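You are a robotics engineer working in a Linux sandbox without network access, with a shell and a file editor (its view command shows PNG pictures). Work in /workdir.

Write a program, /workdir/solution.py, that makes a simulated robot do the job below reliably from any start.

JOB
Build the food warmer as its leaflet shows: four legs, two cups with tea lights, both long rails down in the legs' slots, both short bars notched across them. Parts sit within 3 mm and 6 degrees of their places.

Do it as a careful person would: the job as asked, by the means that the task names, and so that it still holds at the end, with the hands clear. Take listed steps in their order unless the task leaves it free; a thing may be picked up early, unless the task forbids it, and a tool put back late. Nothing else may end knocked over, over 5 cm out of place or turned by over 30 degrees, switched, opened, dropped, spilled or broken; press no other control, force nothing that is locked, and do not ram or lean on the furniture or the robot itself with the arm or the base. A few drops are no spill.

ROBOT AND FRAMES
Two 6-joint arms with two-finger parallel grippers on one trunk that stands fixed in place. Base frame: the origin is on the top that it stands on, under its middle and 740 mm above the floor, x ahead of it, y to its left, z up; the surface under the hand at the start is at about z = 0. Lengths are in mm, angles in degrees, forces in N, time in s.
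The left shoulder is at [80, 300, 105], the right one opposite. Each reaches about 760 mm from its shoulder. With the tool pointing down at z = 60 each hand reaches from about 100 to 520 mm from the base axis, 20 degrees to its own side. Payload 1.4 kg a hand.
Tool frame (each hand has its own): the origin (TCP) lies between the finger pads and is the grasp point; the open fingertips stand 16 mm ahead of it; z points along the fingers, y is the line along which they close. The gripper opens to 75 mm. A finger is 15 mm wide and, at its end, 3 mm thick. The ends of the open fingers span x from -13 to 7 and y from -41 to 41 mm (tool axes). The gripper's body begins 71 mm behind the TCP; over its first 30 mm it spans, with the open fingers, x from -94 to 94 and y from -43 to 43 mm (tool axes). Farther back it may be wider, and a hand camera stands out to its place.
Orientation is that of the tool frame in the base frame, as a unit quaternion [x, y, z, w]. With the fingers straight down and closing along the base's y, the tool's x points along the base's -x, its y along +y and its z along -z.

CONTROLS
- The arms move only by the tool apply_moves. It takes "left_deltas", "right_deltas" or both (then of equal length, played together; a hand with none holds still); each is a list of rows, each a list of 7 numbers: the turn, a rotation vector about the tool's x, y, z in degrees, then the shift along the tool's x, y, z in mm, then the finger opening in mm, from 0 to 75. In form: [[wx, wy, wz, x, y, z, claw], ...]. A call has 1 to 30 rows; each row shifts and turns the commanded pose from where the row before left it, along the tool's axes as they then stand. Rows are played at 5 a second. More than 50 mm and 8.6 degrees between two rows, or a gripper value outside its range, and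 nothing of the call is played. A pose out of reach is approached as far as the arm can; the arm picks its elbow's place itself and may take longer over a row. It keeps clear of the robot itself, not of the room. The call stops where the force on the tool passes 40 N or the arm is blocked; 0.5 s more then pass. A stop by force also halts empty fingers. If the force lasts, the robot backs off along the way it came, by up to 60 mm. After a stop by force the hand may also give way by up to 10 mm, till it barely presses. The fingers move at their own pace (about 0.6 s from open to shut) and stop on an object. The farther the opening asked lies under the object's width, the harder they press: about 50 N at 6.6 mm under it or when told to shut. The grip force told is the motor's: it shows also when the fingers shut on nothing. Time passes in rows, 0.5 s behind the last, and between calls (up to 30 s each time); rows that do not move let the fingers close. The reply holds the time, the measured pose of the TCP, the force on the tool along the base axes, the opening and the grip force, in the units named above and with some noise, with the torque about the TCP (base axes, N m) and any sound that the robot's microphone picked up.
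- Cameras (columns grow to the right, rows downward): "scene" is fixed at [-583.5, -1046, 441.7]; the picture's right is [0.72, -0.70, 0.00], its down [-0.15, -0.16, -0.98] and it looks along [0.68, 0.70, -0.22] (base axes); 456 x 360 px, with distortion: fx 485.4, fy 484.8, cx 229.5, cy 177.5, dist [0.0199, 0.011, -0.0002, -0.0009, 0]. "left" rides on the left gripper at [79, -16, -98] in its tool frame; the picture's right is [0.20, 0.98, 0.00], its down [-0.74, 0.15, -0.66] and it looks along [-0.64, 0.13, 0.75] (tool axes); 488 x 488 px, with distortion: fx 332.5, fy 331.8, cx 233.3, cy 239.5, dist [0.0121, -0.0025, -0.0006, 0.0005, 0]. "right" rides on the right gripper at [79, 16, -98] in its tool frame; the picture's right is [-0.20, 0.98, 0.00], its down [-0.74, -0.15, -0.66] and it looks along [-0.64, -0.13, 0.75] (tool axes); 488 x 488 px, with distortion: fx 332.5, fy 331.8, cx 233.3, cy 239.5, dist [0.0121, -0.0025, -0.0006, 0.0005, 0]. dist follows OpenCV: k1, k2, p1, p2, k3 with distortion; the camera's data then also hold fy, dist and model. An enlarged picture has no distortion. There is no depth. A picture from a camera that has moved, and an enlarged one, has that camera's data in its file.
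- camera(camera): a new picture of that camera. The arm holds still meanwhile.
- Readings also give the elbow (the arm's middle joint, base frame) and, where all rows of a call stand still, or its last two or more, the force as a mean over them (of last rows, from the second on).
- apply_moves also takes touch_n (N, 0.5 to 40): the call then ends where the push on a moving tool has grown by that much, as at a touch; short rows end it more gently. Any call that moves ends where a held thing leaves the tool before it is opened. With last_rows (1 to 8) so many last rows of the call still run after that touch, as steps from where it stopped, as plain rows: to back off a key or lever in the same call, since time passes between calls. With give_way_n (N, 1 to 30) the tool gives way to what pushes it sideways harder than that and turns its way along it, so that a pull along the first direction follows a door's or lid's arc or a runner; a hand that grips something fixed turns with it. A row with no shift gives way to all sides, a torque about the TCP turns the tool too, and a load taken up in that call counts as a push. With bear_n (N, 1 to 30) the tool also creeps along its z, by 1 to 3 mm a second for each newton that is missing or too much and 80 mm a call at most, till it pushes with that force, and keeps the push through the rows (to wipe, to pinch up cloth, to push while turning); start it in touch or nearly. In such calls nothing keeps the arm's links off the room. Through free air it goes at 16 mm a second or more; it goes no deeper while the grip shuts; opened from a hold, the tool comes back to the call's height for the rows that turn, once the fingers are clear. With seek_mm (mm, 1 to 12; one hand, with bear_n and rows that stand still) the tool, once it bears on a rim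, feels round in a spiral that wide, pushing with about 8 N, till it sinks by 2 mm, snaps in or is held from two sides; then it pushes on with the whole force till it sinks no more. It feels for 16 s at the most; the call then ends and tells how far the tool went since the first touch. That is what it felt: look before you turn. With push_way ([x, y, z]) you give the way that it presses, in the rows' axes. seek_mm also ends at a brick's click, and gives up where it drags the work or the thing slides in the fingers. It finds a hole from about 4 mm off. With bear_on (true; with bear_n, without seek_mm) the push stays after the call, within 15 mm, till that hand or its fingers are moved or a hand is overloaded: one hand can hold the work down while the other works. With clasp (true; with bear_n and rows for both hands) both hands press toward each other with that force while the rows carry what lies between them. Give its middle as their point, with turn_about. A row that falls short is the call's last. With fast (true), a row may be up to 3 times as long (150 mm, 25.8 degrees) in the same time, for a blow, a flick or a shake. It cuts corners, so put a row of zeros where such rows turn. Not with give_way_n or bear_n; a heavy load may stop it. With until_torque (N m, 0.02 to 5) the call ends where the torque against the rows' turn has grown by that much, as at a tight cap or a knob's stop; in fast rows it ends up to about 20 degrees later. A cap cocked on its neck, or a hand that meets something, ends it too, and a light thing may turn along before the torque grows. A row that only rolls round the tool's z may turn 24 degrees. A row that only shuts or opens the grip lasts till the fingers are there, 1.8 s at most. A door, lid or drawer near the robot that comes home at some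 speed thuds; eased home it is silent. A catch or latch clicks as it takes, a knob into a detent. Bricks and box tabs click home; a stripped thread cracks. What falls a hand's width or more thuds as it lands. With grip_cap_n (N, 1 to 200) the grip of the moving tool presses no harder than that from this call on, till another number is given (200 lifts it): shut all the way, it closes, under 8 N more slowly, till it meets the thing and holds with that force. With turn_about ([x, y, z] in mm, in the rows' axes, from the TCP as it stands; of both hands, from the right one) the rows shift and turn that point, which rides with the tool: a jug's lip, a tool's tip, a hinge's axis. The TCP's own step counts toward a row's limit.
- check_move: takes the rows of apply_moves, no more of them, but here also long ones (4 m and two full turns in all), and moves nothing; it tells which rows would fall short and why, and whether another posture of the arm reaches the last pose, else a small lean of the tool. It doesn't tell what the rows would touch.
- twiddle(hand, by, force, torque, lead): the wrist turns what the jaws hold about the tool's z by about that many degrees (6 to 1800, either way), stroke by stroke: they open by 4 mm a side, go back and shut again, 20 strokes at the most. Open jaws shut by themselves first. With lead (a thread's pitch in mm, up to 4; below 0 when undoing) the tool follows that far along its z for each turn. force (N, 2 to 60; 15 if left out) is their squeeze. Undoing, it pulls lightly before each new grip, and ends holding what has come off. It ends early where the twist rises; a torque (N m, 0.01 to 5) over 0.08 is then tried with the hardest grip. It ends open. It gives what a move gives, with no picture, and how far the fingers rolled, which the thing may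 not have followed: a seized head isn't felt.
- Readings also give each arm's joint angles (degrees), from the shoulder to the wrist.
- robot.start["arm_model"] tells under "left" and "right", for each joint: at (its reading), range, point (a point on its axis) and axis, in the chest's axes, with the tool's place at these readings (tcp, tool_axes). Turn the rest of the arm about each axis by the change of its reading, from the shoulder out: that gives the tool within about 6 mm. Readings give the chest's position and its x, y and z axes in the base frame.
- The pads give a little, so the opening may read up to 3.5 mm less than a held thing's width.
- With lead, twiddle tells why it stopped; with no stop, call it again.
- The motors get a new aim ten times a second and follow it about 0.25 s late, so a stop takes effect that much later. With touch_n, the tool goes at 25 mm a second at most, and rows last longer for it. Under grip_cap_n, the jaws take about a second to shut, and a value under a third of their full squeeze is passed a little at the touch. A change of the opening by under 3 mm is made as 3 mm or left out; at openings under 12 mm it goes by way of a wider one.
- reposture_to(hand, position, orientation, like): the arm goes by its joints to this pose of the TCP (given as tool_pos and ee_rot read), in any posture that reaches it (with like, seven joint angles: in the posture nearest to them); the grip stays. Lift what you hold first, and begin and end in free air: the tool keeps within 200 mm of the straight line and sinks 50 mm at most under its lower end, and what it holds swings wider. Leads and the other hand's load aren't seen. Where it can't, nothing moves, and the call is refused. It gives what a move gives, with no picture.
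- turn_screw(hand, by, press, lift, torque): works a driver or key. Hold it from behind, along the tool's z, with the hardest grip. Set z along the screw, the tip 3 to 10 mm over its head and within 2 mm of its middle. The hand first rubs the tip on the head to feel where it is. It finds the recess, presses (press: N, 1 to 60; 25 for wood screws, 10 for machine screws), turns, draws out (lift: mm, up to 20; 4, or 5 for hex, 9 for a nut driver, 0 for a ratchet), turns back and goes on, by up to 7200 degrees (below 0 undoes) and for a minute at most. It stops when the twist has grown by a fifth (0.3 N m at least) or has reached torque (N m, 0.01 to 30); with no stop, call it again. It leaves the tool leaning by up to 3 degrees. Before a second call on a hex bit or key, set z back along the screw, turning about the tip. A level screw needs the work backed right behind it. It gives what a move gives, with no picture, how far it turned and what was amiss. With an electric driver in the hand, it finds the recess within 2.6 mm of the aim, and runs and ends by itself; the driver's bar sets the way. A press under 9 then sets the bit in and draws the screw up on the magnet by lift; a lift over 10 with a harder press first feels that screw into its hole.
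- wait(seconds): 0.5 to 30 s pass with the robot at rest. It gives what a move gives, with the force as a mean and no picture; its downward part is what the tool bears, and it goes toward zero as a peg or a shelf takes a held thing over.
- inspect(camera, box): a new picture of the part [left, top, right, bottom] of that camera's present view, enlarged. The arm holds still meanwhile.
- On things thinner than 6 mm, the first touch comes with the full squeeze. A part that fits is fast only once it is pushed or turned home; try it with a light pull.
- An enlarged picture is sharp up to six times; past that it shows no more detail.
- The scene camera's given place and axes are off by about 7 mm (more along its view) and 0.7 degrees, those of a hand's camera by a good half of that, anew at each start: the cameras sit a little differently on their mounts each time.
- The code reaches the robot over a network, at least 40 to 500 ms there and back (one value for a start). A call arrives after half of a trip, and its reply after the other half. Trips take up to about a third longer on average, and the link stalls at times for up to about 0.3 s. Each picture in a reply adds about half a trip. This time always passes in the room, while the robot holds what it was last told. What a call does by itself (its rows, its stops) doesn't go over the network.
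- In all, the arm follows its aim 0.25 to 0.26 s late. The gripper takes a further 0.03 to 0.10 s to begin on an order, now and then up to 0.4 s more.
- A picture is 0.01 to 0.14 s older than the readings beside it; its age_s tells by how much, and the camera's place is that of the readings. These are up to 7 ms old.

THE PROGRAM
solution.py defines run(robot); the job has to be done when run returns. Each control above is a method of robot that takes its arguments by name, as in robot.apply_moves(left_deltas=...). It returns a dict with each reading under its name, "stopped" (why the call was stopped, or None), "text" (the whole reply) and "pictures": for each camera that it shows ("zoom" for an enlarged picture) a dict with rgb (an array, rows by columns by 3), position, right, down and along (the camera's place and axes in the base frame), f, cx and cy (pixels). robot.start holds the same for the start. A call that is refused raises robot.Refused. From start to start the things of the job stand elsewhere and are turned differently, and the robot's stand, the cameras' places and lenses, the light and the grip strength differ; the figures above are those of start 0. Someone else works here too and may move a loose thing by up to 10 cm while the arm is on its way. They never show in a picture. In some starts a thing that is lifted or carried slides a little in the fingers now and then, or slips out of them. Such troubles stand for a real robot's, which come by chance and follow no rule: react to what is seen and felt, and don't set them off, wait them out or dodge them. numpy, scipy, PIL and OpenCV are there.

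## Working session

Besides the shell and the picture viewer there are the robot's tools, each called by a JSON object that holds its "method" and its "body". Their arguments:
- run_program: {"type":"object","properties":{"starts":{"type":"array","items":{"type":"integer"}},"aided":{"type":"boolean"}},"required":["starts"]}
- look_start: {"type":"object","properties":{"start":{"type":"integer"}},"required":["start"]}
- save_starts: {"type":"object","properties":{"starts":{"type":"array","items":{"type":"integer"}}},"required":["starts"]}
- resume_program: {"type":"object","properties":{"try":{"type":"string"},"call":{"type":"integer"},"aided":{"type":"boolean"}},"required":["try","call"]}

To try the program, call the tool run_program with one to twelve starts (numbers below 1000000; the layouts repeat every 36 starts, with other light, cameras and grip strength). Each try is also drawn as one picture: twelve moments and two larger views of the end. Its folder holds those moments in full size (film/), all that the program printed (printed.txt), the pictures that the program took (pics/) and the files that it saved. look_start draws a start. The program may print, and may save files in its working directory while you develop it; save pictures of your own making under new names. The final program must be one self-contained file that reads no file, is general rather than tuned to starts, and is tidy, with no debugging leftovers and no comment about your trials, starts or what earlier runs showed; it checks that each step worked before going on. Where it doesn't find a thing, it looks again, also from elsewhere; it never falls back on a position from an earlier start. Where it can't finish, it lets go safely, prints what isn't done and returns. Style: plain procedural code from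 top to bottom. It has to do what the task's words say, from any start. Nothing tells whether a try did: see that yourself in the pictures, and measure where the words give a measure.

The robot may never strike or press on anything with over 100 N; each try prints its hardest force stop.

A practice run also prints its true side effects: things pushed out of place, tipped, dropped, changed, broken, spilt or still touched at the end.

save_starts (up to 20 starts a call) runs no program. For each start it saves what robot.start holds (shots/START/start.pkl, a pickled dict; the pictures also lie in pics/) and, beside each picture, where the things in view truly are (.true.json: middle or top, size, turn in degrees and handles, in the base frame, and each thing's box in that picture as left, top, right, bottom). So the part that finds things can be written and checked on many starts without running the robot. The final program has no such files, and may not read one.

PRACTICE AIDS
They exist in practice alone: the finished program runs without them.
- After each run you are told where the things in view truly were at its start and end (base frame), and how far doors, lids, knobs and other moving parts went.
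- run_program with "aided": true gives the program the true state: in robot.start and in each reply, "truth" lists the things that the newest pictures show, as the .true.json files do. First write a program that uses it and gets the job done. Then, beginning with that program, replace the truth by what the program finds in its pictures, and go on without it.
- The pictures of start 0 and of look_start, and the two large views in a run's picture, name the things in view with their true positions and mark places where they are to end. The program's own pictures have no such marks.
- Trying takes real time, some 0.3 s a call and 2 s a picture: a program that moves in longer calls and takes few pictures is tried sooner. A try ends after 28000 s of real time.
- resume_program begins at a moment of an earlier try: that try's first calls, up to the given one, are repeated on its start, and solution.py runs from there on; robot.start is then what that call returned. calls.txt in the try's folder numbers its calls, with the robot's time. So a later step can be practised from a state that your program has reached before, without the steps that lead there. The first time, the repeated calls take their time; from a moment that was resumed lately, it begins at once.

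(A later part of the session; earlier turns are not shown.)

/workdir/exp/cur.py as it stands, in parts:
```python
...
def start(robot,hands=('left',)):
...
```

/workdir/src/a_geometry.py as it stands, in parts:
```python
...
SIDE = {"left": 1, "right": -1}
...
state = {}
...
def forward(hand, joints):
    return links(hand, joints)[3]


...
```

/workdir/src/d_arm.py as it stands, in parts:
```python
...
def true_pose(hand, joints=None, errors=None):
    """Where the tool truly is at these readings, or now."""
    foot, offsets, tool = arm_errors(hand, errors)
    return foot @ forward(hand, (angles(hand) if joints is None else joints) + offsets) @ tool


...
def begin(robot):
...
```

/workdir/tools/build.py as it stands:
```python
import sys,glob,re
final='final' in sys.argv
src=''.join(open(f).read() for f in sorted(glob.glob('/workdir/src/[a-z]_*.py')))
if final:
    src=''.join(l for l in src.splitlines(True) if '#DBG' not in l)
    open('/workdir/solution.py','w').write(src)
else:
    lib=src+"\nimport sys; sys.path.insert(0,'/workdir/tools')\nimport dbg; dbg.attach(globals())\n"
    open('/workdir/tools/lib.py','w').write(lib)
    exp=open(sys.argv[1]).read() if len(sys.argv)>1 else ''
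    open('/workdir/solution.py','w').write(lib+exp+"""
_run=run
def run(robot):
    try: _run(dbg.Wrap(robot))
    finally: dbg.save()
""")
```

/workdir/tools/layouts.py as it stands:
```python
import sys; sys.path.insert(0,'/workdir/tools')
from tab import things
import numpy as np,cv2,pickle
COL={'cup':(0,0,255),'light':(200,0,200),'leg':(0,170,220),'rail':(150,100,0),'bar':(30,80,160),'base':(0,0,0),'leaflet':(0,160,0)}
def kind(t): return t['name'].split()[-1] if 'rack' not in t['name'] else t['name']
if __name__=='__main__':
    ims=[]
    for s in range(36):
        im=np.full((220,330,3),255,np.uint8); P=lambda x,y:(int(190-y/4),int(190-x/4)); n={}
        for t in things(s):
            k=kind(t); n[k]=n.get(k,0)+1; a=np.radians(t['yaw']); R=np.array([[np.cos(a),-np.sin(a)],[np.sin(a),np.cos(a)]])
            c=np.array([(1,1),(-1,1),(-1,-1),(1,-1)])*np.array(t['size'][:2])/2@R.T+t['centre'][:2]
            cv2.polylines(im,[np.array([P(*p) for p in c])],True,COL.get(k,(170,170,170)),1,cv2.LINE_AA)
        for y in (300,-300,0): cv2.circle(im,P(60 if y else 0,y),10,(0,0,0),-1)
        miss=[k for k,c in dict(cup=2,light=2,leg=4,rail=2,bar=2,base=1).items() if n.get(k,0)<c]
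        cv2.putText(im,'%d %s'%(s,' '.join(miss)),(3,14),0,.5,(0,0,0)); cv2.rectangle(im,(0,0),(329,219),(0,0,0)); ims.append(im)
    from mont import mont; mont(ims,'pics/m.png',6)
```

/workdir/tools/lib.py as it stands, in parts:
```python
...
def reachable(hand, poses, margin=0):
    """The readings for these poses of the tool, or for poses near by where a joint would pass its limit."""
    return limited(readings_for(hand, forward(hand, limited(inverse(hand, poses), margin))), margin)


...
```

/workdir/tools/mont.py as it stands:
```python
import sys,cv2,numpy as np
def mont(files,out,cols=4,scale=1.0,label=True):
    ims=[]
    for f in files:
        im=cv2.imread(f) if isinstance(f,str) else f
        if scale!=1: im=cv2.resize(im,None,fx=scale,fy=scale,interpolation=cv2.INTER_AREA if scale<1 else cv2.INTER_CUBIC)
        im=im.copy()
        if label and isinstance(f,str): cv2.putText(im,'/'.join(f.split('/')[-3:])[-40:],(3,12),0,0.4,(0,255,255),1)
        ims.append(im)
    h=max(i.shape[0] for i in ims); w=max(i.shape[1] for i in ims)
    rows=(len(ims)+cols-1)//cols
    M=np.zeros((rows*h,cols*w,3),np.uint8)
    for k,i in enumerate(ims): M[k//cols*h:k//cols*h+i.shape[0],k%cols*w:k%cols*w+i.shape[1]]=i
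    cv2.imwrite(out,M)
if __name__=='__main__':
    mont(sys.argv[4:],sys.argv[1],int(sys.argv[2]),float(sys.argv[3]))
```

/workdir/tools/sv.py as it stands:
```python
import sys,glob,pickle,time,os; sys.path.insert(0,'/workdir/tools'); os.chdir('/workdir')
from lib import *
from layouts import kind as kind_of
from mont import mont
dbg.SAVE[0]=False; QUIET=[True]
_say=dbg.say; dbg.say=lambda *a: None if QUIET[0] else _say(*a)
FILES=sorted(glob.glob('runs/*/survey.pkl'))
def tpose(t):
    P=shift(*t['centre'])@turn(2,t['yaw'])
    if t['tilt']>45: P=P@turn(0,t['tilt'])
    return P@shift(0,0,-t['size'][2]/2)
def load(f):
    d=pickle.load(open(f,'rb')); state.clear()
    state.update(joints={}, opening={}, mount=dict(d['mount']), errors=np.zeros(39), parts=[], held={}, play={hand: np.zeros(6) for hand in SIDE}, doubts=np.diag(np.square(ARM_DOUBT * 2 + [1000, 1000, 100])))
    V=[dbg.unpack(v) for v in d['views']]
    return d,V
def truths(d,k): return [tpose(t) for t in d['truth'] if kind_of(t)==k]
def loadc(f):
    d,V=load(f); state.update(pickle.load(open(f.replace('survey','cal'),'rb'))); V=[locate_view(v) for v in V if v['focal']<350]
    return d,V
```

```bash
cd /workdir && cat > /tmp/h3.py <<'E'
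from sv import *
import glob
class R: start=pickle.load(open('shots/0/start.pkl','rb'))
begin(R); worst=[]; n=0; m=0
for d in sorted(glob.glob('runs/0[234]*')):
    if int(d[5:8])<26 or not os.path.exists(d+'/log.pkl'): continue
    cks=sorted(glob.glob(d+'/ck/*.pkl'))
    if len(cks)<3: continue
    L=pickle.load(open(d+'/log.pkl','rb'))
    if isinstance(L,tuple): L=L[0]
    if isinstance(L,dict): L=L['log']
    state['errors']=pickle.load(open(cks[-1],'rb'))['state']['errors']
    for h in SIDE:
        a=np.array([l['aim'][h] for l in L]); r=reachable(h,true_pose(h,a)); dj=np.abs(r-a).max(1)
        dp=norm(forward(h,r)[:,:3,3]-forward(h,a)[:,:3,3],axis=1); n+=len(a); m+=(dj>1e-3).sum()
        i=dp.argmax(); worst.append((dp[i],d[5:],h,a[i].round(),r[i].round(),L[i]['call']))
        i=dj.argmax(); 
        if dj[i]>20: print('J',d,h,a[i].round(),r[i].round(),dp[i])
print(n,m)
for w in sorted(worst,key=lambda w:-w[0])[:12]: print(*w)
E
PYTHONPATH=$PYTHONPATH:/workdir/tools python /tmp/h3.py
```

```text
70692 690
30.364195365542628 034_start28 right [ -9.  18. -23.  86.  -7.  85.] [ -9.  18. -23.  79.  -7.  85.] 537
27.054427901197492 040_start140 left [ 43.  45. -51.  88.  21. -66.] [ 43.  45. -51.  81.  21. -66.] 309
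25.697809627712473 027_start28 right [ 85. -33.  16.  88.  -5.  -6.] [ 85. -33.  16.  81.  -5.  -6.] 737
24.81396870794315 039_start121 left [-45.  34. -42.  85. -12.  70.] [-45.  34. -42.  79. -12.  70.] 307
22.34696552405981 028_start28 right [ -7.   7. -18.  86.  31. -86.] [ -7.   7. -18.  81.  31. -86.] 461
21.347978954350697 040_start136 right [ -7.  11. -21.  86.  30. -86.] [ -7.  11. -21.  81.  31. -85.] 468
20.46729875007495 028_start32 left [ 58.  40. -45.  87.  12. -52.] [ 58.  40. -45.  82.  12. -52.] 268
20.071662435250516 037_start64 right [ -8.   8. -17.  86.  30. -86.] [ -8.   8. -17.  81.  31. -86.] 704
19.592075655968923 042_start208 right [ -8.   8. -18.  86.  30. -86.] [ -8.   8. -18.  81.  30. -86.] 431
16.139037376598385 034_start64 right [  1.  10. -30.  85.   1.   1.] [  1.  10. -30.  81.   1.   1.] 4
15.768053831277264 036_start50 right [ 24.  45. -37.  88.  -8. -55.] [ 24.  45. -37.  84.  -8. -55.] 583
14.549227068876517 040_start135 right [ 18.  36. -25.  88. -31. 114.] [ 18.  36. -25.  84. -31. 114.] 566
```

{"method": "resume_program", "body": {"try": "041_start208", "call": 488}}

```text
start 208: the program ran to its end; ended at 860 s after 5 calls; force stops 0; side effects: none; picture: runs/049_start208/film.png
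truly, at the start (base frame, mm): cast iron warmer base middle [368.0, 42.0, 18.0], turned -91.0 degrees; slotted brass leg middle [448.0, 293.0, 52.0], turned -93.0 degrees; slotted brass leg middle [512.0, 289.0, 52.0], turned -3.0 degrees; slotted brass leg middle [445.0, 229.0, 52.0], turned -3.0 degrees; slotted brass leg middle [508.0, 225.0, 52.0], turned -93.0 degrees; long steel rail middle [357.0, -256.0, 20.0], turned -86.0 degrees; short copper bar middle [277.0, -261.0, 20.0], turned -86.0 degrees; tea light middle [119.0, 24.0, 12.0], turned 150.0 degrees; long steel rail middle [416.0, -275.0, 20.0], turned -104.0 degrees; short copper bar middle [131.0, -272.0, 12.0], turned 92.0 degrees; red candle cup middle [521.0, 89.0, 10.0], turned 62.0 degrees; tea light middle [207.0, -91.0, 12.0], turned -7.0 degrees; leg rack middle [478.0, 259.0, 14.0], turned -93.0 degrees; bar rack middle [337.0, -257.0, 9.0], turned -86.0 degrees; warmer leaflet middle [583.0, -315.0, 133.0], turned -90.0 degrees; white nozzle middle [311.0, -486.0, 28.0], turned -90.0 degrees
truly, at the end (base frame, mm): cast iron warmer base middle [368.0, 42.0, 18.0], turned -91.0 degrees; slotted brass leg middle [309.0, -47.0, 57.0], turned -91.0 degrees; slotted brass leg middle [314.0, 133.0, 57.0], turned -91.0 degrees; slotted brass leg middle [425.0, 131.0, 57.0], turned -91.0 degrees; slotted brass leg middle [422.0, -49.0, 57.0], turned -91.0 degrees; long steel rail middle [423.0, 41.0, 94.0], turned -91.0 degrees; short copper bar middle [277.0, -261.0, 20.0], turned -86.0 degrees; red candle cup middle [367.0, 1.0, 23.0], turned -63.0 degrees; tea light middle [368.0, 1.0, 30.0], turned 29.0 degrees; long steel rail middle [416.0, -275.0, 20.0], turned -104.0 degrees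; short copper bar middle [131.0, -272.0, 12.0], turned 92.0 degrees; red candle cup middle [368.0, 83.0, 23.0], turned 62.0 degrees; tea light middle [369.0, 83.0, 30.0], turned 66.0 degrees; square post middle [435.0, -545.0, 104.0], turned -90.0 degrees; square post middle [435.0, -645.0, 104.0], turned -90.0 degrees; round plunger rod middle [435.0, -595.0, 72.0], turned -90.0 degrees
truly, parts that move: third window handle turns from 0 (shut) to 90 (open) degrees: 0 at the start, 0 to 0 on the way, 0 at the end
START time: 848.6
left_tool_pos: [316.6, 480.2, 415.5]
left_ee_rot: [0.864, -0.209, 0.408, -0.209]
left_wrist_force: [-0.5, -0.4, -0.4]
left_ft_torque: [0.02, 0.02, -0.02]
left_opening: 74.8
left_gripper_force: 0.1
left_joint angles: [-59.9, -12.0, 0.0, 71.9, 76.0, 53.9, 107.9]
left_elbow: [42.0, 269.9, 363.0]
right_tool_pos: [451.2, 48.3, 157.9]
right_ee_rot: [0.7, -0.661, -0.129, -0.237]
right_wrist_force: [5.0, 5.2, -0.3]
right_ft_torque: [0.57, -0.75, -0.06]
right_opening: 74.5
right_gripper_force: 0.1
right_joint angles: [39.7, 45.9, 0.0, 34.7, 73.1, 72.4, -49.5]
right_elbow: [221.2, -166.0, 288.9]
right hand out of reach, approached as far as the arm can: row 2 (row 2: joint 4 at its end (1 is at the shoulder); short by 23.0 mm and 6.0 degrees)
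right joints allow a turn about the tool's z of: [0.0, -60.0]
chest position: [-0.0, -0.1, 105.1]
chest axes: [[1.0, 0.0, 0.0], [0.0, 1.0, 0.0],  None
[39.7, 45.9, 0.0, 34.7, 73.1, 72.4, -49.5]
ROWS 5 [[1.1, -0.4, -0.0, -0.6, 0.7, -6.2, 75.0], [1.1, -0.4, -0.0, -0.1, 1.1, -6.1, 75.0]] aim [ 39.7  34.6 -48.2  70.6  16.1 -48.4]
    ['right hand out of reach, approached as far as the arm can: row 4 (row 4: joint 4 at its end (1 is at the shoulder); short by 11.0 mm and 0.0 degrees)'] [39.6, 39.5, 0.0, 35.5, 77.8, 72.6, -49.5] [429.5, 29.1, 200.9] [1.7, 1.7, -1.4]
the right arm did not get through: it fell short
ROWS 30 [[2.2, -2.7, -0.1, -4.5, -0.7, -10.0, 75.0], [1.7, -0.2, 7.7, 16.8, -10.5, -16.5, 75.0]] aim [-57.3 -11.6 -18.1  74.5  36.6  99.5]
    ['right hand out of reach, approached as far as the arm can: row 8 (row 8: joint 4 at its end (1 is at the shoulder); short by 24.0 mm and 8.0 degrees)'] [18.6, 29.3, 0.0, 39.6, 79.4, 71.7, -21.3] [470.8, -123.1, 256.3] [2.2, 1.1, 0.2]
the right arm did not get through: it fell short
ROWS 27 [[1.0, -3.4, -0.7, -9.8, -3.0, -2.7, 75.0], [1.0, -3.4, -0.7, -9.7, -2.8, -2.8, 75.0]] aim [-60.6 -13.1 -17.1  74.6  37.2 102.1]
    ['right hand out of reach, approached as far as the arm can: row 15 (row 15: joint 4 at its end (1 is at the shoulder); short by 20.0 mm and 8.0 degrees)'] [-23.9, 11.0, 0.0, 46.7, 84.4, 65.1, 39.2] [417.7, -354.6, 356.7] [3.2, -1.2, 3.8]
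the right arm did not get through: it fell short
ROWS 15 [[-4.3, -4.5, -2.2, -17.3, 16.0, -1.4, 75.0], [-4.3, -4.4, -2.2, -17.3, 16.4, -1.6, 75.0]] aim [-60.7 -13.1 -17.1  74.6  37.2  99.6]
    [] [-62.3, -11.6, 0.0, 68.5, 81.4, 53.7, 96.7] [301.2, -472.2, 415.0] [0.6, -1.6, 4.7]
```

```bash
cd /workdir && cat exp/plain.py; python tools/build.py exp/plain.py; cp -r src src_050; cat tools/lg.sh; cat tools/endchk.py | head -30
```

```text
PATIENCE = 20
#!/bin/bash
# lg.sh RUNDIR [pattern]
grep -v candidate /workdir/runs/$1/dbg.txt | sed 's/ sd \[.*//; s/np.float64//g' | grep -E "${2:-.}" | cut -c1-${3:-140}
"""lines: start | base x y yaw | legs (x y z yaw)*4 | rails*2 | bars*2 | cups (x y z)*2 | lights*2"""
import sys,numpy as np
for line in sys.stdin:
    if not line.strip(): continue
    n,b,*G=[np.array(p.split(),float) for p in line.split('|')]
    legs,rails,bars=[g.reshape(-1,4) for g in G[:3]]; cups,lights=[g.reshape(-1,3) for g in G[3:]]
    def local(P,a): c,s=np.cos(np.radians(a)),np.sin(np.radians(a)); return (P[:,:2]-b[:2])@np.array([[c,-s],[s,c]])
    a=min(b[2]+np.linspace(-.5,.5,21),key=lambda a:((np.abs(local(legs,a))-(90,56))**2).sum())
    out=[]
    for name,P,nom,z,yaw in(('leg',legs,(90,56),57,0),('rail',rails,(0,56),94,0),('bar',bars,(42,0),94,90),('cup',cups,(40,0),23,None),('light',lights,(40,0),30,None)):
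        L=local(P,a); e=np.hypot(np.linalg.norm(np.abs(L)-nom,axis=1),P[:,2]-z)
        distinct=len({tuple(np.sign(l)*(np.array(nom)>0)) for l in L})==len(P)
        out.append('%s %.1f%s%s'%(name,e.max(),'' if yaw is None else '/%.0f°'%np.abs((P[:,3]-a-yaw+90)%180-90).max(),'' if distinct else ' SAME'))
    print(int(n[0]),*out,sep='  ')
```

{"method": "run_program", "body": {"starts": [244,229,248,242,220,233,243,245,251,230,247,280]}}

```text
start 244: the program ran to its end; ended at 1173 s after 593 calls; force stops 0; side effects: none; picture: runs/050_start244/film.png
truly, at the start (base frame, mm): cast iron warmer base middle [368.0, 42.0, 18.0], turned -91.0 degrees; slotted brass leg middle [448.0, 293.0, 52.0], turned -93.0 degrees; slotted brass leg middle [512.0, 289.0, 52.0], turned -3.0 degrees; slotted brass leg middle [445.0, 229.0, 52.0], turned -3.0 degrees; slotted brass leg middle [508.0, 225.0, 52.0], turned -93.0 degrees; long steel rail middle [357.0, -256.0, 20.0], turned -86.0 degrees; short copper bar middle [277.0, -261.0, 20.0], turned -86.0 degrees; red candle cup middle [251.0, 213.0, 10.0], turned 2.0 degrees; tea light middle [119.0, 24.0, 12.0], turned 150.0 degrees; long steel rail middle [416.0, -275.0, 20.0], turned -104.0 degrees; short copper bar middle [131.0, -272.0, 12.0], turned 92.0 degrees; red candle cup middle [521.0, 89.0, 10.0], turned 62.0 degrees; tea light middle [207.0, -91.0, 12.0], turned -7.0 degrees; leg rack middle [478.0, 259.0, 14.0], turned -93.0 degrees; bar rack middle [337.0, -257.0, 9.0], turned -86.0 degrees; warmer leaflet middle [583.0, -315.0, 133.0], turned -90.0 degrees
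truly, at the end (base frame, mm): cast iron warmer base middle [368.0, 42.0, 18.0], turned -91.0 degrees; slotted brass leg middle [309.0, -47.0, 57.0], turned -91.0 degrees; slotted brass leg middle [425.0, 131.0, 57.0], turned -91.0 degrees; slotted brass leg middle [313.0, 133.0, 57.0], turned 89.0 degrees; slotted brass leg middle [422.0, -49.0, 57.0], turned -91.0 degrees; long steel rail middle [423.0, 40.0, 94.0], turned -91.0 degrees; short copper bar middle [368.0, 83.0, 94.0], turned 179.0 degrees; red candle cup middle [367.0, 2.0, 23.0], turned -60.0 degrees; tea light middle [368.0, 2.0, 30.0], turned 29.0 degrees; long steel rail middle [311.0, 42.0, 94.0], turned -91.0 degrees; short copper bar middle [367.0, 0.0, 94.0], turned -1.0 degrees; red candle cup middle [368.0, 83.0, 23.0], turned 60.0 degrees; tea light middle [368.0, 84.0, 30.0], turned 64.0 degrees; square post middle [435.0, -545.0, 104.0], turned -90.0 degrees; square post middle [435.0, -645.0, 104.0], turned -90.0 degrees; round plunger rod middle [435.0, -595.0, 72.0], turned -90.0 degrees
truly, parts that move: third window handle turns from 0 (shut) to 90 (open) degrees: 0 at the start, 0 to 0 on the way, 0 at the end
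The food warmer is built.

start 229: the program ran to its end; ended at 1261 s after 615 calls; force stops 0; side effects: none; picture: runs/050_start229/film.png
truly, at the start (base frame, mm): cast iron warmer base middle [299.0, -49.0, 18.0], turned -110.0 degrees; slotted brass leg middle [338.0, 244.0, 52.0], turned -64.0 degrees; slotted brass leg middle [396.0, 271.0, 52.0], turned 26.0 degrees; slotted brass leg middle [366.0, 186.0, 52.0], turned 26.0 degrees; slotted brass leg middle [423.0, 214.0, 52.0], turned -64.0 degrees; long steel rail middle [163.0, -132.0, 12.0], turned -92.0 degrees; short copper bar middle [226.0, -315.0, 20.0], turned -84.0 degrees; red candle cup middle [169.0, 212.0, 10.0], turned 105.0 degrees; tea light middle [72.0, 148.0, 12.0], turned 25.0 degrees; long steel rail middle [399.0, -353.0, 12.0], turned -91.0 degrees; short copper bar middle [266.0, -311.0, 20.0], turned -84.0 degrees; red candle cup middle [64.0, -143.0, 10.0], turned -99.0 degrees; tea light middle [502.0, 124.0, 12.0], turned 84.0 degrees; leg rack middle [381.0, 229.0, 14.0], turned -64.0 degrees; warmer leaflet middle [533.0, -365.0, 133.0], turned -90.0 degrees; bar rack middle [286.0, -309.0, 9.0], turned -84.0 degrees
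truly, at the end (base frame, mm): cast iron warmer base middle [299.0, -49.0, 18.0], turned -110.0 degrees; slotted brass leg middle [278.0, 55.0, 57.0], turned -110.0 degrees; slotted brass leg middle [383.0, 15.0, 57.0], turned -110.0 degrees; slotted brass leg middle [216.0, -114.0, 57.0], turned 70.0 degrees; slotted brass leg middle [321.0, -153.0, 57.0], turned -110.0 degrees; long steel rail middle [247.0, -30.0, 94.0], turned -110.0 degrees; short copper bar middle [285.0, -88.0, 94.0], turned -20.0 degrees; red candle cup middle [286.0, -86.0, 23.0], turned -51.0 degrees; tea light middle [313.0, -11.0, 30.0], turned -55.0 degrees; long steel rail middle [352.0, -68.0, 94.0], turned 70.0 degrees; short copper bar middle [314.0, -9.0, 94.0], turned 160.0 degrees; red candle cup middle [313.0, -11.0, 23.0], turned -104.0 degrees; tea light middle [286.0, -87.0, 30.0], turned 3.0 degrees; square post middle [385.0, -595.0, 104.0], turned -90.0 degrees; third window handle middle [679.0, 456.0, 537.0], turned to 0.0 degrees (shut 0.0, open 90.0); round plunger rod middle [385.0, -645.0, 72.0], turned -90.0 degrees
truly, parts that move: third window handle turns from 0 (shut) to 90 (open) degrees: 0 at the start, 0 to 0 on the way, 0 at the end; brown pizza box lid flap turns from 90 (shut) to 0 (open) degrees: 0 at the start, 0 to 0 on the way, 0 at the end
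the right arm did not get through: stopped in row 6 (right hand): the held thing left the tool; the commanded pose is now the measured one
The food warmer is built.

start 248: the program ran to its end; ended at 1150 s after 542 calls; force stops 0; side effects: none; picture: runs/050_start248/film.png
truly, at the start (base frame, mm): cast iron warmer base middle [319.0, 422.0, 18.0], turned -106.0 degrees; slotted brass leg middle [295.0, 676.0, 52.0], turned -66.0 degrees; slotted brass leg middle [353.0, 702.0, 52.0], turned 24.0 degrees; slotted brass leg middle [321.0, 618.0, 52.0], turned 24.0 degrees; slotted brass leg middle [379.0, 644.0, 52.0], turned -66.0 degrees; long steel rail middle [383.0, 143.0, 20.0], turned -108.0 degrees; short copper bar middle [307.0, 167.0, 20.0], turned -108.0 degrees; red candle cup middle [125.0, 409.0, 10.0], turned 82.0 degrees; tea light middle [34.0, 502.0, 12.0], turned 31.0 degrees; long steel rail middle [141.0, 181.0, 12.0], turned 84.0 degrees; short copper bar middle [345.0, 155.0, 20.0], turned -108.0 degrees; red candle cup middle [501.0, 375.0, 10.0], turned 28.0 degrees; tea light middle [134.0, 694.0, 12.0], turned 73.0 degrees; square post middle [435.0, -245.0, 104.0], turned -90.0 degrees; plunger handle middle [342.0, -205.0, 16.0], turned -90.0 degrees; nozzle clip middle [237.0, -220.0, 14.0], turned -90.0 degrees
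truly, at the end (base frame, mm): cast iron warmer base middle [319.0, 422.0, 18.0], turned -106.0 degrees; slotted brass leg middle [347.0, 320.0, 57.0], turned -106.0 degrees; slotted brass leg middle [240.0, 352.0, 57.0], turned 74.0 degrees; slotted brass leg middle [398.0, 493.0, 57.0], turned 74.0 degrees; slotted brass leg middle [290.0, 524.0, 57.0], turned -106.0 degrees; long steel rail middle [373.0, 407.0, 94.0], turned 74.0 degrees; short copper bar middle [330.0, 463.0, 94.0], turned 164.0 degrees; red candle cup middle [307.0, 383.0, 23.0], turned 143.0 degrees; tea light middle [306.0, 383.0, 30.0], turned -76.0 degrees; long steel rail middle [265.0, 439.0, 94.0], turned 74.0 degrees; short copper bar middle [307.0, 382.0, 94.0], turned 163.0 degrees; red candle cup middle [329.0, 460.0, 23.0], turned 27.0 degrees; tea light middle [329.0, 459.0, 30.0], turned 12.0 degrees; stuffer base middle [362.0, -420.0, 37.0], turned -90.0 degrees; steel barrel middle [432.0, -610.0, 50.0], turned -90.0 degrees; thumb nut middle [217.0, -455.0, 9.0], turned -90.0 degrees
The food warmer is built.

start 242: the program ran to its end; ended at 2865 s after 1222 calls; force stops 0; side effects: none; picture: runs/050_start242/film.png
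truly, at the start (base frame, mm): cast iron warmer base middle [519.0, 130.0, 18.0], turned 9.0 degrees; slotted brass leg middle [378.0, 390.0, 52.0], turned -72.0 degrees; slotted brass leg middle [439.0, 409.0, 52.0], turned 18.0 degrees; slotted brass leg middle [398.0, 329.0, 52.0], turned 17.0 degrees; slotted brass leg middle [458.0, 349.0, 52.0], turned -72.0 degrees; long steel rail middle [354.0, 120.0, 12.0], turned 102.0 degrees; short copper bar middle [141.0, -209.0, 12.0], turned -91.0 degrees; red candle cup middle [283.0, 352.0, 10.0], turned -20.0 degrees; tea light middle [245.0, 159.0, 12.0], turned 93.0 degrees; long steel rail middle [460.0, -153.0, 12.0], turned -92.0 degrees; short copper bar middle [188.0, 32.0, 12.0], turned -13.0 degrees; red candle cup middle [168.0, 382.0, 10.0], turned -145.0 degrees; tea light middle [205.0, 240.0, 12.0], turned 172.0 degrees; leg rack middle [418.0, 369.0, 14.0], turned -72.0 degrees; white nozzle middle [311.0, -386.0, 28.0], turned -90.0 degrees; square post middle [435.0, -445.0, 104.0], turned -90.0 degrees
truly, at the end (base frame, mm): cast iron warmer base middle [519.0, 130.0, 18.0], turned 9.0 degrees; slotted brass leg middle [421.0, 171.0, 57.0], turned -171.0 degrees; slotted brass leg middle [599.0, 200.0, 57.0], turned 9.0 degrees; slotted brass leg middle [617.0, 89.0, 57.0], turned 10.0 degrees; slotted brass leg middle [439.0, 60.0, 57.0], turned 9.0 degrees; long steel rail middle [528.0, 75.0, 94.0], turned -170.0 degrees; short copper bar middle [478.0, 124.0, 94.0], turned -81.0 degrees; red candle cup middle [559.0, 136.0, 23.0], turned -177.0 degrees; tea light middle [559.0, 137.0, 30.0], turned 123.0 degrees; long steel rail middle [511.0, 186.0, 94.0], turned 9.0 degrees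; short copper bar middle [561.0, 137.0, 94.0], turned -81.0 degrees; red candle cup middle [479.0, 124.0, 23.0], turned 119.0 degrees; tea light middle [478.0, 124.0, 30.0], turned 136.0 degrees; square post middle [435.0, -445.0, 104.0], turned -90.0 degrees; square post middle [435.0, -545.0, 104.0], turned -90.0 degrees; round plunger rod middle [435.0, -495.0, 72.0], turned -90.0 degrees
the left arm did not get through: stopped in row 10 (left hand): the held thing left the tool; the commanded pose is now the measured one
the right arm did not get through: stopped in row 8 (right hand): the held thing left the tool; the commanded pose is now the measured one
a bar does not go in
a bar does not go in
a bar does not go in
the right arm did not get through: stopped in row 13 (right hand): the held thing left the tool; the commanded pose is now the measured one
The food warmer is built.

start 220: the program ran to its end; ended at 1044 s after 535 calls; force stops 0; side effects: none; picture: runs/050_start220/film.png
truly, at the start (base frame, mm): cast iron warmer base middle [250.0, 327.0, 18.0], turned -85.0 degrees; slotted brass leg middle [320.0, 608.0, 52.0], turned -89.0 degrees; slotted brass leg middle [384.0, 609.0, 52.0], turned 1.0 degrees; slotted brass leg middle [321.0, 544.0, 52.0], turned 1.0 degrees; slotted brass leg middle [385.0, 545.0, 52.0], turned -89.0 degrees; long steel rail middle [169.0, 9.0, 12.0], turned -130.0 degrees; short copper bar middle [228.0, 159.0, 12.0], turned 0.0 degrees; red candle cup middle [461.0, 492.0, 10.0], turned -175.0 degrees; tea light middle [29.0, 497.0, 12.0], turned 132.0 degrees; long steel rail middle [407.0, 73.0, 20.0], turned -89.0 degrees; short copper bar middle [527.0, 291.0, 12.0], turned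 143.0 degrees; red candle cup middle [540.0, 562.0, 10.0], turned -34.0 degrees; tea light middle [216.0, 528.0, 12.0], turned -47.0 degrees; plunger handle middle [342.0, -305.0, 16.0], turned -90.0 degrees; nozzle clip middle [237.0, -320.0, 14.0], turned -90.0 degrees; round plunger rod middle [435.0, -295.0, 72.0], turned -90.0 degrees
truly, at the end (base frame, mm): cast iron warmer base middle [250.0, 327.0, 18.0], turned -85.0 degrees; slotted brass leg middle [203.0, 232.0, 57.0], turned -85.0 degrees; slotted brass leg middle [314.0, 243.0, 57.0], turned -85.0 degrees; slotted brass leg middle [186.0, 411.0, 57.0], turned 95.0 degrees; slotted brass leg middle [298.0, 422.0, 57.0], turned -85.0 degrees; long steel rail middle [306.0, 331.0, 94.0], turned 95.0 degrees; short copper bar middle [254.0, 285.0, 94.0], turned 5.0 degrees; red candle cup middle [245.0, 366.0, 23.0], turned -170.0 degrees; tea light middle [255.0, 287.0, 30.0], turned 17.0 degrees; long steel rail middle [194.0, 321.0, 94.0], turned 95.0 degrees; short copper bar middle [246.0, 368.0, 94.0], turned -175.0 degrees; red candle cup middle [254.0, 287.0, 23.0], turned -29.0 degrees; tea light middle [246.0, 367.0, 30.0], turned -131.0 degrees; square post middle [434.0, -345.0, 104.0], turned -90.0 degrees; stuffer base middle [362.0, -520.0, 37.0], turned -90.0 degrees; round plunger rod middle [435.0, -295.0, 72.0], turned -90.0 degrees
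The food warmer is built.

start 233: the program ran to its end; ended at 1887 s after 729 calls; force stops 0; side effects: none; picture: runs/050_start233/film.png
truly, at the start (base frame, mm): cast iron warmer base middle [458.0, 44.0, 18.0], turned -3.0 degrees; slotted brass leg middle [371.0, 306.0, 52.0], turned -99.0 degrees; slotted brass leg middle [434.0, 296.0, 52.0], turned -9.0 degrees; slotted brass leg middle [361.0, 242.0, 52.0], turned -9.0 degrees; slotted brass leg middle [424.0, 232.0, 52.0], turned -99.0 degrees; long steel rail middle [350.0, -233.0, 20.0], turned -118.0 degrees; short copper bar middle [280.0, -195.0, 20.0], turned -118.0 degrees; red candle cup middle [213.0, 264.0, 10.0], turned -164.0 degrees; tea light middle [563.0, 214.0, 12.0], turned -77.0 degrees; long steel rail middle [385.0, -252.0, 20.0], turned -118.0 degrees; short copper bar middle [299.0, 105.0, 12.0], turned -99.0 degrees; red candle cup middle [180.0, -117.0, 10.0], turned 66.0 degrees; tea light middle [191.0, 44.0, 12.0], turned 6.0 degrees; leg rack middle [397.0, 269.0, 14.0], turned -99.0 degrees; bar rack middle [333.0, -223.0, 9.0], turned -118.0 degrees; warmer leaflet middle [583.0, -315.0, 133.0], turned -90.0 degrees
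truly, at the end (base frame, mm): cast iron warmer base middle [458.0, 44.0, 18.0], turned -3.0 degrees; slotted brass leg middle [365.0, -8.0, 57.0], turned 176.0 degrees; slotted brass leg middle [550.0, 95.0, 57.0], turned -3.0 degrees; slotted brass leg middle [545.0, -17.0, 57.0], turned -3.0 degrees; slotted brass leg middle [371.0, 104.0, 57.0], turned 177.0 degrees; long steel rail middle [460.0, 100.0, 94.0], turned 177.0 degrees; short copper bar middle [500.0, 42.0, 94.0], turned -92.0 degrees; red candle cup middle [418.0, 45.0, 23.0], turned 149.0 degrees; tea light middle [419.0, 45.0, 30.0], turned -138.0 degrees; long steel rail middle [455.0, -12.0, 94.0], turned 177.0 degrees; short copper bar middle [416.0, 46.0, 94.0], turned -92.0 degrees; red candle cup middle [496.0, 42.0, 23.0], turned 109.0 degrees; tea light middle [496.0, 43.0, 30.0], turned 34.0 degrees; square post middle [435.0, -545.0, 104.0], turned -90.0 degrees; square post middle [435.0, -645.0, 104.0], turned -90.0 degrees; round plunger rod middle [435.0, -595.0, 72.0], turned -90.0 degrees
truly, parts that move: third window handle turns from 0 (shut) to 90 (open) degrees: 0 at the start, 0 to 0 on the way, 0 at the end
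the right arm did not get through: stopped in row 11 (right hand): the held thing left the tool; the commanded pose is now the measured one
the left arm did not get through: stopped in row 8 (left hand): the held thing left the tool; the commanded pose is now the measured one
The food warmer is built.

start 243: the program ran to its end; ended at 1184 s after 579 calls; force stops 0; side effects: none; picture: runs/050_start243/film.png
truly, at the start (base frame, mm): cast iron warmer base middle [400.0, 52.0, 18.0], turned 0.0 degrees; slotted brass leg middle [451.0, 290.0, 52.0], turned -116.0 degrees; slotted brass leg middle [509.0, 262.0, 52.0], turned -26.0 degrees; slotted brass leg middle [423.0, 232.0, 52.0], turned -26.0 degrees; slotted brass leg middle [481.0, 204.0, 52.0], turned -116.0 degrees; long steel rail middle [362.0, -235.0, 20.0], turned -90.0 degrees; short copper bar middle [282.0, -235.0, 20.0], turned -90.0 degrees; red candle cup middle [306.0, 346.0, 10.0], turned -48.0 degrees; tea light middle [201.0, 333.0, 12.0], turned -106.0 degrees; long steel rail middle [140.0, -141.0, 12.0], turned -99.0 degrees; short copper bar middle [462.0, -260.0, 12.0], turned 88.0 degrees; red candle cup middle [331.0, 250.0, 10.0], turned 3.0 degrees; tea light middle [187.0, 155.0, 12.0], turned 104.0 degrees; leg rack middle [466.0, 247.0, 14.0], turned -116.0 degrees; bar rack middle [342.0, -235.0, 9.0], turned -90.0 degrees; warmer leaflet middle [583.0, -315.0, 133.0], turned -90.0 degrees
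truly, at the end (base frame, mm): cast iron warmer base middle [400.0, 52.0, 18.0], turned 0.0 degrees; slotted brass leg middle [310.0, -4.0, 57.0], turned -180.0 degrees; slotted brass leg middle [490.0, -3.0, 57.0], turned 0.0 degrees; slotted brass leg middle [310.0, 108.0, 57.0], turned -180.0 degrees; slotted brass leg middle [490.0, 108.0, 57.0], turned -180.0 degrees; long steel rail middle [401.0, 108.0, 94.0], turned -180.0 degrees; short copper bar middle [442.0, 53.0, 94.0], turned -91.0 degrees; red candle cup middle [441.0, 52.0, 23.0], turned -92.0 degrees; tea light middle [359.0, 54.0, 30.0], turned 149.0 degrees; long steel rail middle [399.0, -4.0, 94.0], turned 0.0 degrees; short copper bar middle [358.0, 51.0, 94.0], turned -91.0 degrees; red candle cup middle [359.0, 53.0, 23.0], turned 2.0 degrees; tea light middle [440.0, 52.0, 30.0], turned 89.0 degrees; square post middle [435.0, -545.0, 104.0], turned -90.0 degrees; square post middle [435.0, -645.0, 104.0], turned -90.0 degrees; round plunger rod middle [435.0, -595.0, 72.0], turned -90.0 degrees
truly, parts that move: third window handle turns from 0 (shut) to 90 (open) degrees: 0 at the start, 0 to 0 on the way, 0 at the end
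The food warmer is built.

start 245: the program ran to its end; ended at 1322 s after 636 calls; force stops 0; side effects: none; picture: runs/050_start245/film.png
truly, at the start (base frame, mm): cast iron warmer base middle [391.0, 34.0, 18.0], turned -96.0 degrees; slotted brass leg middle [326.0, 312.0, 52.0], turned -88.0 degrees; slotted brass leg middle [390.0, 314.0, 52.0], turned 2.0 degrees; slotted brass leg middle [328.0, 248.0, 52.0], turned 2.0 degrees; slotted brass leg middle [392.0, 250.0, 52.0], turned -88.0 degrees; long steel rail middle [194.0, -191.0, 12.0], turned -86.0 degrees; short copper bar middle [277.0, -228.0, 20.0], turned -109.0 degrees; red candle cup middle [563.0, 135.0, 10.0], turned -107.0 degrees; tea light middle [216.0, 368.0, 12.0], turned -165.0 degrees; long steel rail middle [445.0, -277.0, 12.0], turned 103.0 degrees; short copper bar middle [314.0, -240.0, 20.0], turned -109.0 degrees; red candle cup middle [203.0, 7.0, 10.0], turned -55.0 degrees; tea light middle [194.0, 112.0, 12.0], turned -43.0 degrees; leg rack middle [359.0, 281.0, 14.0], turned -88.0 degrees; bar rack middle [333.0, -247.0, 9.0], turned -109.0 degrees; warmer leaflet middle [584.0, -351.0, 133.0], turned -90.0 degrees
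truly, at the end (base frame, mm): cast iron warmer base middle [391.0, 34.0, 18.0], turned -96.0 degrees; slotted brass leg middle [326.0, -49.0, 57.0], turned -96.0 degrees; slotted brass leg middle [457.0, 118.0, 57.0], turned -96.0 degrees; slotted brass leg middle [346.0, 130.0, 57.0], turned -96.0 degrees; slotted brass leg middle [437.0, -61.0, 57.0], turned -96.0 degrees; long steel rail middle [336.0, 40.0, 94.0], turned -96.0 degrees; short copper bar middle [396.0, 75.0, 94.0], turned 174.0 degrees; red candle cup middle [397.0, 74.0, 23.0], turned -144.0 degrees; tea light middle [397.0, 73.0, 30.0], turned 99.0 degrees; long steel rail middle [447.0, 27.0, 94.0], turned -97.0 degrees; short copper bar middle [387.0, -8.0, 94.0], turned 174.0 degrees; red candle cup middle [386.0, -5.0, 23.0], turned -47.0 degrees; tea light middle [386.0, -4.0, 30.0], turned -125.0 degrees; square post middle [435.0, -545.0, 104.0], turned -90.0 degrees; square post middle [435.0, -645.0, 104.0], turned -90.0 degrees; round plunger rod middle [435.0, -595.0, 72.0], turned -90.0 degrees
truly, parts that move: third window handle turns from 0 (shut) to 90 (open) degrees: 0 at the start, 0 to 0 on the way, 0 at the end
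The food warmer is built.

start 251: the program ran to its end; ended at 1405 s after 622 calls; force stops 0; side effects: none; picture: runs/050_start251/film.png
truly, at the start (base frame, mm): cast iron warmer base middle [323.0, 3.0, 18.0], turned 166.0 degrees; slotted brass leg middle [370.0, 248.0, 52.0], turned -67.0 degrees; slotted brass leg middle [429.0, 274.0, 52.0], turned 23.0 degrees; slotted brass leg middle [396.0, 190.0, 52.0], turned 23.0 degrees; slotted brass leg middle [454.0, 215.0, 52.0], turned -67.0 degrees; long steel rail middle [353.0, -247.0, 20.0], turned -95.0 degrees; short copper bar middle [127.0, -183.0, 12.0], turned 88.0 degrees; red candle cup middle [71.0, 128.0, 10.0], turned 6.0 degrees; tea light middle [274.0, 160.0, 12.0], turned 36.0 degrees; long steel rail middle [448.0, -257.0, 12.0], turned -100.0 degrees; short copper bar middle [244.0, -156.0, 12.0], turned -16.0 degrees; red candle cup middle [438.0, 369.0, 10.0], turned -145.0 degrees; leg rack middle [412.0, 232.0, 14.0], turned -67.0 degrees; bar rack middle [333.0, -245.0, 9.0], turned -95.0 degrees; warmer leaflet middle [583.0, -315.0, 133.0], turned -90.0 degrees; white nozzle middle [311.0, -486.0, 28.0], turned -90.0 degrees
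truly, at the end (base frame, mm): cast iron warmer base middle [323.0, 3.0, 18.0], turned 166.0 degrees; slotted brass leg middle [249.0, 79.0, 57.0], turned -14.0 degrees; slotted brass leg middle [397.0, -73.0, 57.0], turned -14.0 degrees; slotted brass leg middle [222.0, -30.0, 57.0], turned -14.0 degrees; slotted brass leg middle [424.0, 36.0, 57.0], turned 166.0 degrees; long steel rail middle [336.0, 58.0, 94.0], turned 166.0 degrees; short copper bar middle [282.0, 13.0, 94.0], turned 76.0 degrees; red candle cup middle [285.0, 12.0, 23.0], turned -100.0 degrees; tea light middle [362.0, -8.0, 30.0], turned 22.0 degrees; long steel rail middle [309.0, -51.0, 94.0], turned 166.0 degrees; short copper bar middle [364.0, -6.0, 94.0], turned 76.0 degrees; red candle cup middle [362.0, -8.0, 23.0], turned 141.0 degrees; tea light middle [286.0, 12.0, 30.0], turned 16.0 degrees; square post middle [435.0, -545.0, 104.0], turned -90.0 degrees; square post middle [435.0, -645.0, 104.0], turned -90.0 degrees; round plunger rod middle [435.0, -595.0, 72.0], turned -90.0 degrees
truly, parts that move: third window handle turns from 0 (shut) to 90 (open) degrees: 0 at the start, 0 to 0 on the way, 0 at the end; brown pizza box lid flap turns from 90 (shut) to 0 (open) degrees: 0 at the start, 0 to 0 on the way, 0 at the end
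the left arm did not get through: it fell short
the left arm did not get through: it fell short
the left arm did not get through: it fell short
a light does not sit in its place
The food warmer is built.

start 230: the program ran to its end; ended at 1365 s after 580 calls; force stops 0; side effects: none; picture: runs/050_start230/film.png
truly, at the start (base frame, mm): cast iron warmer base middle [308.0, 11.0, 18.0], turned -90.0 degrees; slotted brass leg middle [373.0, 245.0, 52.0], turned -97.0 degrees; slotted brass leg middle [436.0, 237.0, 52.0], turned -7.0 degrees; slotted brass leg middle [365.0, 181.0, 52.0], turned -7.0 degrees; slotted brass leg middle [429.0, 174.0, 52.0], turned -97.0 degrees; long steel rail middle [365.0, -266.0, 20.0], turned -94.0 degrees; short copper bar middle [162.0, -195.0, 12.0], turned 106.0 degrees; tea light middle [248.0, 223.0, 12.0], turned 179.0 degrees; long steel rail middle [449.0, -245.0, 7.0], turned -104.0 degrees; short copper bar middle [325.0, -263.0, 20.0], turned -94.0 degrees; red candle cup middle [503.0, 60.0, 10.0], turned 173.0 degrees; tea light middle [150.0, 67.0, 12.0], turned 46.0 degrees; bar rack middle [345.0, -265.0, 9.0], turned -94.0 degrees; leg rack middle [401.0, 209.0, 14.0], turned -97.0 degrees; warmer leaflet middle [583.0, -315.0, 133.0], turned -90.0 degrees; white nozzle middle [311.0, -486.0, 28.0], turned -90.0 degrees
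truly, at the end (base frame, mm): cast iron warmer base middle [308.0, 11.0, 18.0], turned -90.0 degrees; slotted brass leg middle [253.0, -79.0, 57.0], turned -90.0 degrees; slotted brass leg middle [363.0, 102.0, 57.0], turned -90.0 degrees; slotted brass leg middle [364.0, -78.0, 57.0], turned -89.0 degrees; slotted brass leg middle [251.0, 101.0, 57.0], turned -90.0 degrees; long steel rail middle [364.0, 12.0, 94.0], turned 90.0 degrees; short copper bar middle [309.0, -30.0, 94.0], turned -180.0 degrees; red candle cup middle [307.0, -29.0, 23.0], turned -167.0 degrees; tea light middle [308.0, 53.0, 30.0], turned 119.0 degrees; long steel rail middle [252.0, 12.0, 94.0], turned -90.0 degrees; short copper bar middle [307.0, 54.0, 94.0], turned -180.0 degrees; red candle cup middle [307.0, 52.0, 23.0], turned 159.0 degrees; tea light middle [308.0, -29.0, 30.0], turned 62.0 degrees; square post middle [435.0, -545.0, 104.0], turned -90.0 degrees; square post middle [435.0, -645.0, 104.0], turned -90.0 degrees; round plunger rod middle [435.0, -595.0, 72.0], turned -90.0 degrees
truly, parts that move: third window handle turns from 0 (shut) to 90 (open) degrees: 0 at the start, 0 to 0 on the way, 0 at the end
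The food warmer is built.

start 247: the program ran to its end; ended at 1255 s after 531 calls; force stops 0; side effects: none; picture: runs/050_start247/film.png
truly, at the start (base frame, mm): cast iron warmer base middle [295.0, 169.0, 18.0], turned -6.0 degrees; slotted brass leg middle [417.0, 361.0, 52.0], turned -56.0 degrees; slotted brass leg middle [470.0, 397.0, 52.0], turned 34.0 degrees; slotted brass leg middle [452.0, 308.0, 52.0], turned 34.0 degrees; slotted brass leg middle [506.0, 344.0, 52.0], turned -56.0 degrees; long steel rail middle [327.0, -65.0, 20.0], turned -93.0 degrees; short copper bar middle [111.0, 45.0, 12.0], turned 75.0 degrees; red candle cup middle [-10.0, 456.0, 10.0], turned -127.0 degrees; tea light middle [276.0, 349.0, 12.0], turned -115.0 degrees; long steel rail middle [382.0, -186.0, 12.0], turned -109.0 degrees; short copper bar middle [180.0, -60.0, 12.0], turned 93.0 degrees; red candle cup middle [460.0, 226.0, 10.0], turned 179.0 degrees; tea light middle [242.0, 408.0, 12.0], turned 90.0 degrees; square post middle [385.0, -395.0, 104.0], turned -90.0 degrees; round plunger rod middle [385.0, -445.0, 72.0], turned -90.0 degrees; white nozzle middle [261.0, -336.0, 28.0], turned -90.0 degrees
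truly, at the end (base frame, mm): cast iron warmer base middle [295.0, 169.0, 18.0], turned -6.0 degrees; slotted brass leg middle [390.0, 215.0, 57.0], turned 175.0 degrees; slotted brass leg middle [379.0, 104.0, 57.0], turned -6.0 degrees; slotted brass leg middle [211.0, 233.0, 57.0], turned -6.0 degrees; slotted brass leg middle [200.0, 122.0, 57.0], turned -6.0 degrees; long steel rail middle [290.0, 112.0, 94.0], turned -6.0 degrees; short copper bar middle [254.0, 172.0, 94.0], turned 84.0 degrees; red candle cup middle [255.0, 173.0, 23.0], turned 63.0 degrees; tea light middle [335.0, 166.0, 30.0], turned -107.0 degrees; long steel rail middle [301.0, 224.0, 94.0], turned -6.0 degrees; short copper bar middle [338.0, 163.0, 94.0], turned 84.0 degrees; red candle cup middle [334.0, 165.0, 23.0], turned -157.0 degrees; tea light middle [255.0, 174.0, 30.0], turned 24.0 degrees; square post middle [385.0, -495.0, 104.0], turned -90.0 degrees; square post middle [385.0, -395.0, 104.0], turned -90.0 degrees; round plunger rod middle [385.0, -445.0, 72.0], turned -90.0 degrees
truly, parts that move: third window handle turns from 0 (shut) to 90 (open) degrees: 0 at the start, 0 to 0 on the way, 0 at the end
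The food warmer is built.

start 280: the program ran to its end; ended at 1336 s after 661 calls; force stops 0; side effects: none; picture: runs/050_start280/film.png
truly, at the start (base frame, mm): cast iron warmer base middle [368.0, 42.0, 18.0], turned -91.0 degrees; slotted brass leg middle [448.0, 293.0, 52.0], turned -93.0 degrees; slotted brass leg middle [512.0, 289.0, 52.0], turned -3.0 degrees; slotted brass leg middle [445.0, 229.0, 52.0], turned -3.0 degrees; slotted brass leg middle [508.0, 225.0, 52.0], turned -93.0 degrees; long steel rail middle [357.0, -256.0, 20.0], turned -86.0 degrees; short copper bar middle [277.0, -261.0, 20.0], turned -86.0 degrees; red candle cup middle [251.0, 213.0, 10.0], turned 2.0 degrees; tea light middle [119.0, 24.0, 12.0], turned 150.0 degrees; long steel rail middle [416.0, -275.0, 20.0], turned -104.0 degrees; short copper bar middle [131.0, -272.0, 12.0], turned 92.0 degrees; red candle cup middle [521.0, 89.0, 10.0], turned 62.0 degrees; tea light middle [207.0, -91.0, 12.0], turned -7.0 degrees; leg rack middle [478.0, 259.0, 14.0], turned -93.0 degrees; bar rack middle [337.0, -257.0, 9.0], turned -86.0 degrees; warmer leaflet middle [583.0, -315.0, 133.0], turned -90.0 degrees
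truly, at the end (base frame, mm): cast iron warmer base middle [368.0, 42.0, 18.0], turned -91.0 degrees; slotted brass leg middle [310.0, -47.0, 57.0], turned -91.0 degrees; slotted brass leg middle [313.0, 133.0, 57.0], turned -91.0 degrees; slotted brass leg middle [426.0, 131.0, 57.0], turned -91.0 degrees; slotted brass leg middle [422.0, -49.0, 57.0], turned -91.0 degrees; long steel rail middle [423.0, 41.0, 94.0], turned -91.0 degrees; short copper bar middle [368.0, 84.0, 94.0], turned 179.0 degrees; red candle cup middle [366.0, 3.0, 23.0], turned -61.0 degrees; tea light middle [366.0, 3.0, 30.0], turned 39.0 degrees; long steel rail middle [311.0, 43.0, 94.0], turned -91.0 degrees; short copper bar middle [367.0, 1.0, 94.0], turned -1.0 degrees; red candle cup middle [368.0, 81.0, 23.0], turned 61.0 degrees; tea light middle [369.0, 81.0, 30.0], turned 71.0 degrees; square post middle [435.0, -545.0, 104.0], turned -90.0 degrees; square post middle [435.0, -645.0, 104.0], turned -90.0 degrees; round plunger rod middle [435.0, -595.0, 72.0], turned -90.0 degrees
truly, parts that move: third window handle turns from 0 (shut) to 90 (open) degrees: 0 at the start, 0 to 0 on the way, 0 at the end
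The food warmer is built.
```

```bash
cd /workdir && python tools/build.py final && python tools/tidy.py; cp solution.py /tmp/final_050.py; python tools/endchk.py <<'E'
244|368 42 -91|309 -47 57 -91 425 131 57 -91 313 133 57 89 422 -49 57 -91|423 40 94 -91 311 42 94 -91|368 83 94 179 367 0 94 -1|367 2 23 368 83 23|368 2 30 368 84 30
229|299 -49 -110|278 55 57 -110 383 15 57 -110 216 -114 57 70 321 -153 57 -110|247 -30 94 -110 352 -68 94 70|285 -88 94 -20 314 -9 94 160|286 -86 23 313 -11 23|313 -11 30 286 -87 30
248|319 422 -106|347 320 57 -106 240 352 57 74 398 493 57 74 290 524 57 -106|373 407 94 74 265 439 94 74|330 463 94 164 307 382 94 163|307 383 23 329 460 23|306 383 30 329 459 30
242|519 130 9|421 171 57 -171 599 200 57 9 617 89 57 10 439 60 57 9|528 75 94 -170 511 186 94 9|478 124 94 -81 561 137 94 -81|559 136 23 479 124 23|559 137 30 478 124 30
220|250 327 -85|203 232 57 -85 314 243 57 -85 186 411 57 95 298 422 57 -85|306 331 94 95 194 321 94 95|254 285 94 5 246 368 94 -175|245 366 23 254 287 23|255 287 30 246 367 30
233|458 44 -3|365 -8 57 176 550 95 57 -3 545 -17 57 -3 371 104 57 177|460 100 94 177 455 -12 94 177|500 42 94 -92 416 46 94 -92|418 45 23 496 42 23|419 45 30 496 43 30
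243|400 52 0|310 -4 57 -180 490 -3 57 0 310 108 57 -180 490 108 57 -180|401 108 94 -180 399 -4 94 0|442 53 94 -91 358 51 94 -91|441 52 23 359 53 23|359 54 30 440 52 30
245|391 34 -96|326 -49 57 -96 457 118 57 -96 346 130 57 -96 437 -61 57 -96|336 40 94 -96 447 27 94 -97|396 75 94 174 387 -8 94 174|397 74 23 386 -5 23|397 73 30 386 -4 30
251|323 3 166|249 79 57 -14 397 -73 57 -14 222 -30 57 -14 424 36 57 166|336 58 94 166 309 -51 94 166|282 13 94 76 364 -6 94 76|285 12 23 362 -8 23|362 -8 30 286 12 30
230|308 11 -90|253 -79 57 -90 363 102 57 -90 364 -78 57 -89 251 101 57 -90|364 12 94 90 252 12 94 -90|309 -30 94 -180 307 54 94 -180|307 -29 23 307 52 23|308 53 30 308 -29 30
247|295 169 -6|390 215 57 175 379 104 57 -6 211 233 57 -6 200 122 57 -6|290 112 94 -6 301 224 94 -6|254 172 94 84 338 163 94 84|255 173 23 334 165 23|335 166 30 255 174 30
280|368 42 -91|310 -47 57 -91 313 133 57 -91 426 131 57 -91 422 -49 57 -91|423 41 94 -91 311 43 94 -91|368 84 94 179 367 1 94 -1|366 3 23 368 81 23|366 3 30 369 81 30
E
```

```text
unused top ['run'] dups []
longest [(138, 822), (138, 1005), (139, 856), (140, 276), (140, 1502)] over 130: 17
['    """How many degrees the nearest joint limit is away at these poses of the tool, in truth or by the readings."""']
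['adrift', 'aim', 'blocked', 'claw', 'doubts', 'drag', 'errors', 'fixtures', 'given_mount', 'given_up', 'held', 'joints', 'last_seen', 'mount', 'opening', 'parts', 'play', 'racks', 'random', 'robot', 'sag', 'stretch', 'table_ends', 'tried']
244  leg 1.3/0°  rail 1.5/0°  bar 1.3/0°  cup 1.3  light 2.1
229  leg 1.0/0°  rail 0.7/0°  bar 0.7/0°  cup 1.0  light 1.0
248  leg 0.7/0°  rail 1.3/0°  bar 1.0/1°  cup 1.3  light 1.9
242  leg 0.3/1°  rail 1.2/1°  bar 0.9/0°  cup 0.7  light 1.6
220  leg 0.7/0°  rail 1.2/0°  bar 0.8/0°  cup 1.5  light 1.3
233  leg 0.8/1°  rail 0.8/0°  bar 0.1/1°  cup 2.0  light 2.2
243  leg 0.8/0°  rail 1.1/0°  bar 0.9/1°  cup 1.5  light 2.3
245  leg 0.9/0°  rail 0.9/1°  bar 0.8/0°  cup 1.6  light 1.9
251  leg 0.3/0°  rail 0.7/0°  bar 1.1/0°  cup 1.4  light 1.9
230  leg 0.9/0°  rail 1.5/0°  bar 1.2/0°  cup 1.3  light 2.0
247  leg 0.8/1°  rail 1.4/0°  bar 2.2/0°  cup 0.8  light 1.0
280  leg 0.7/0°  rail 1.0/0°  bar 1.0/0°  cup 1.6  light 1.6
```

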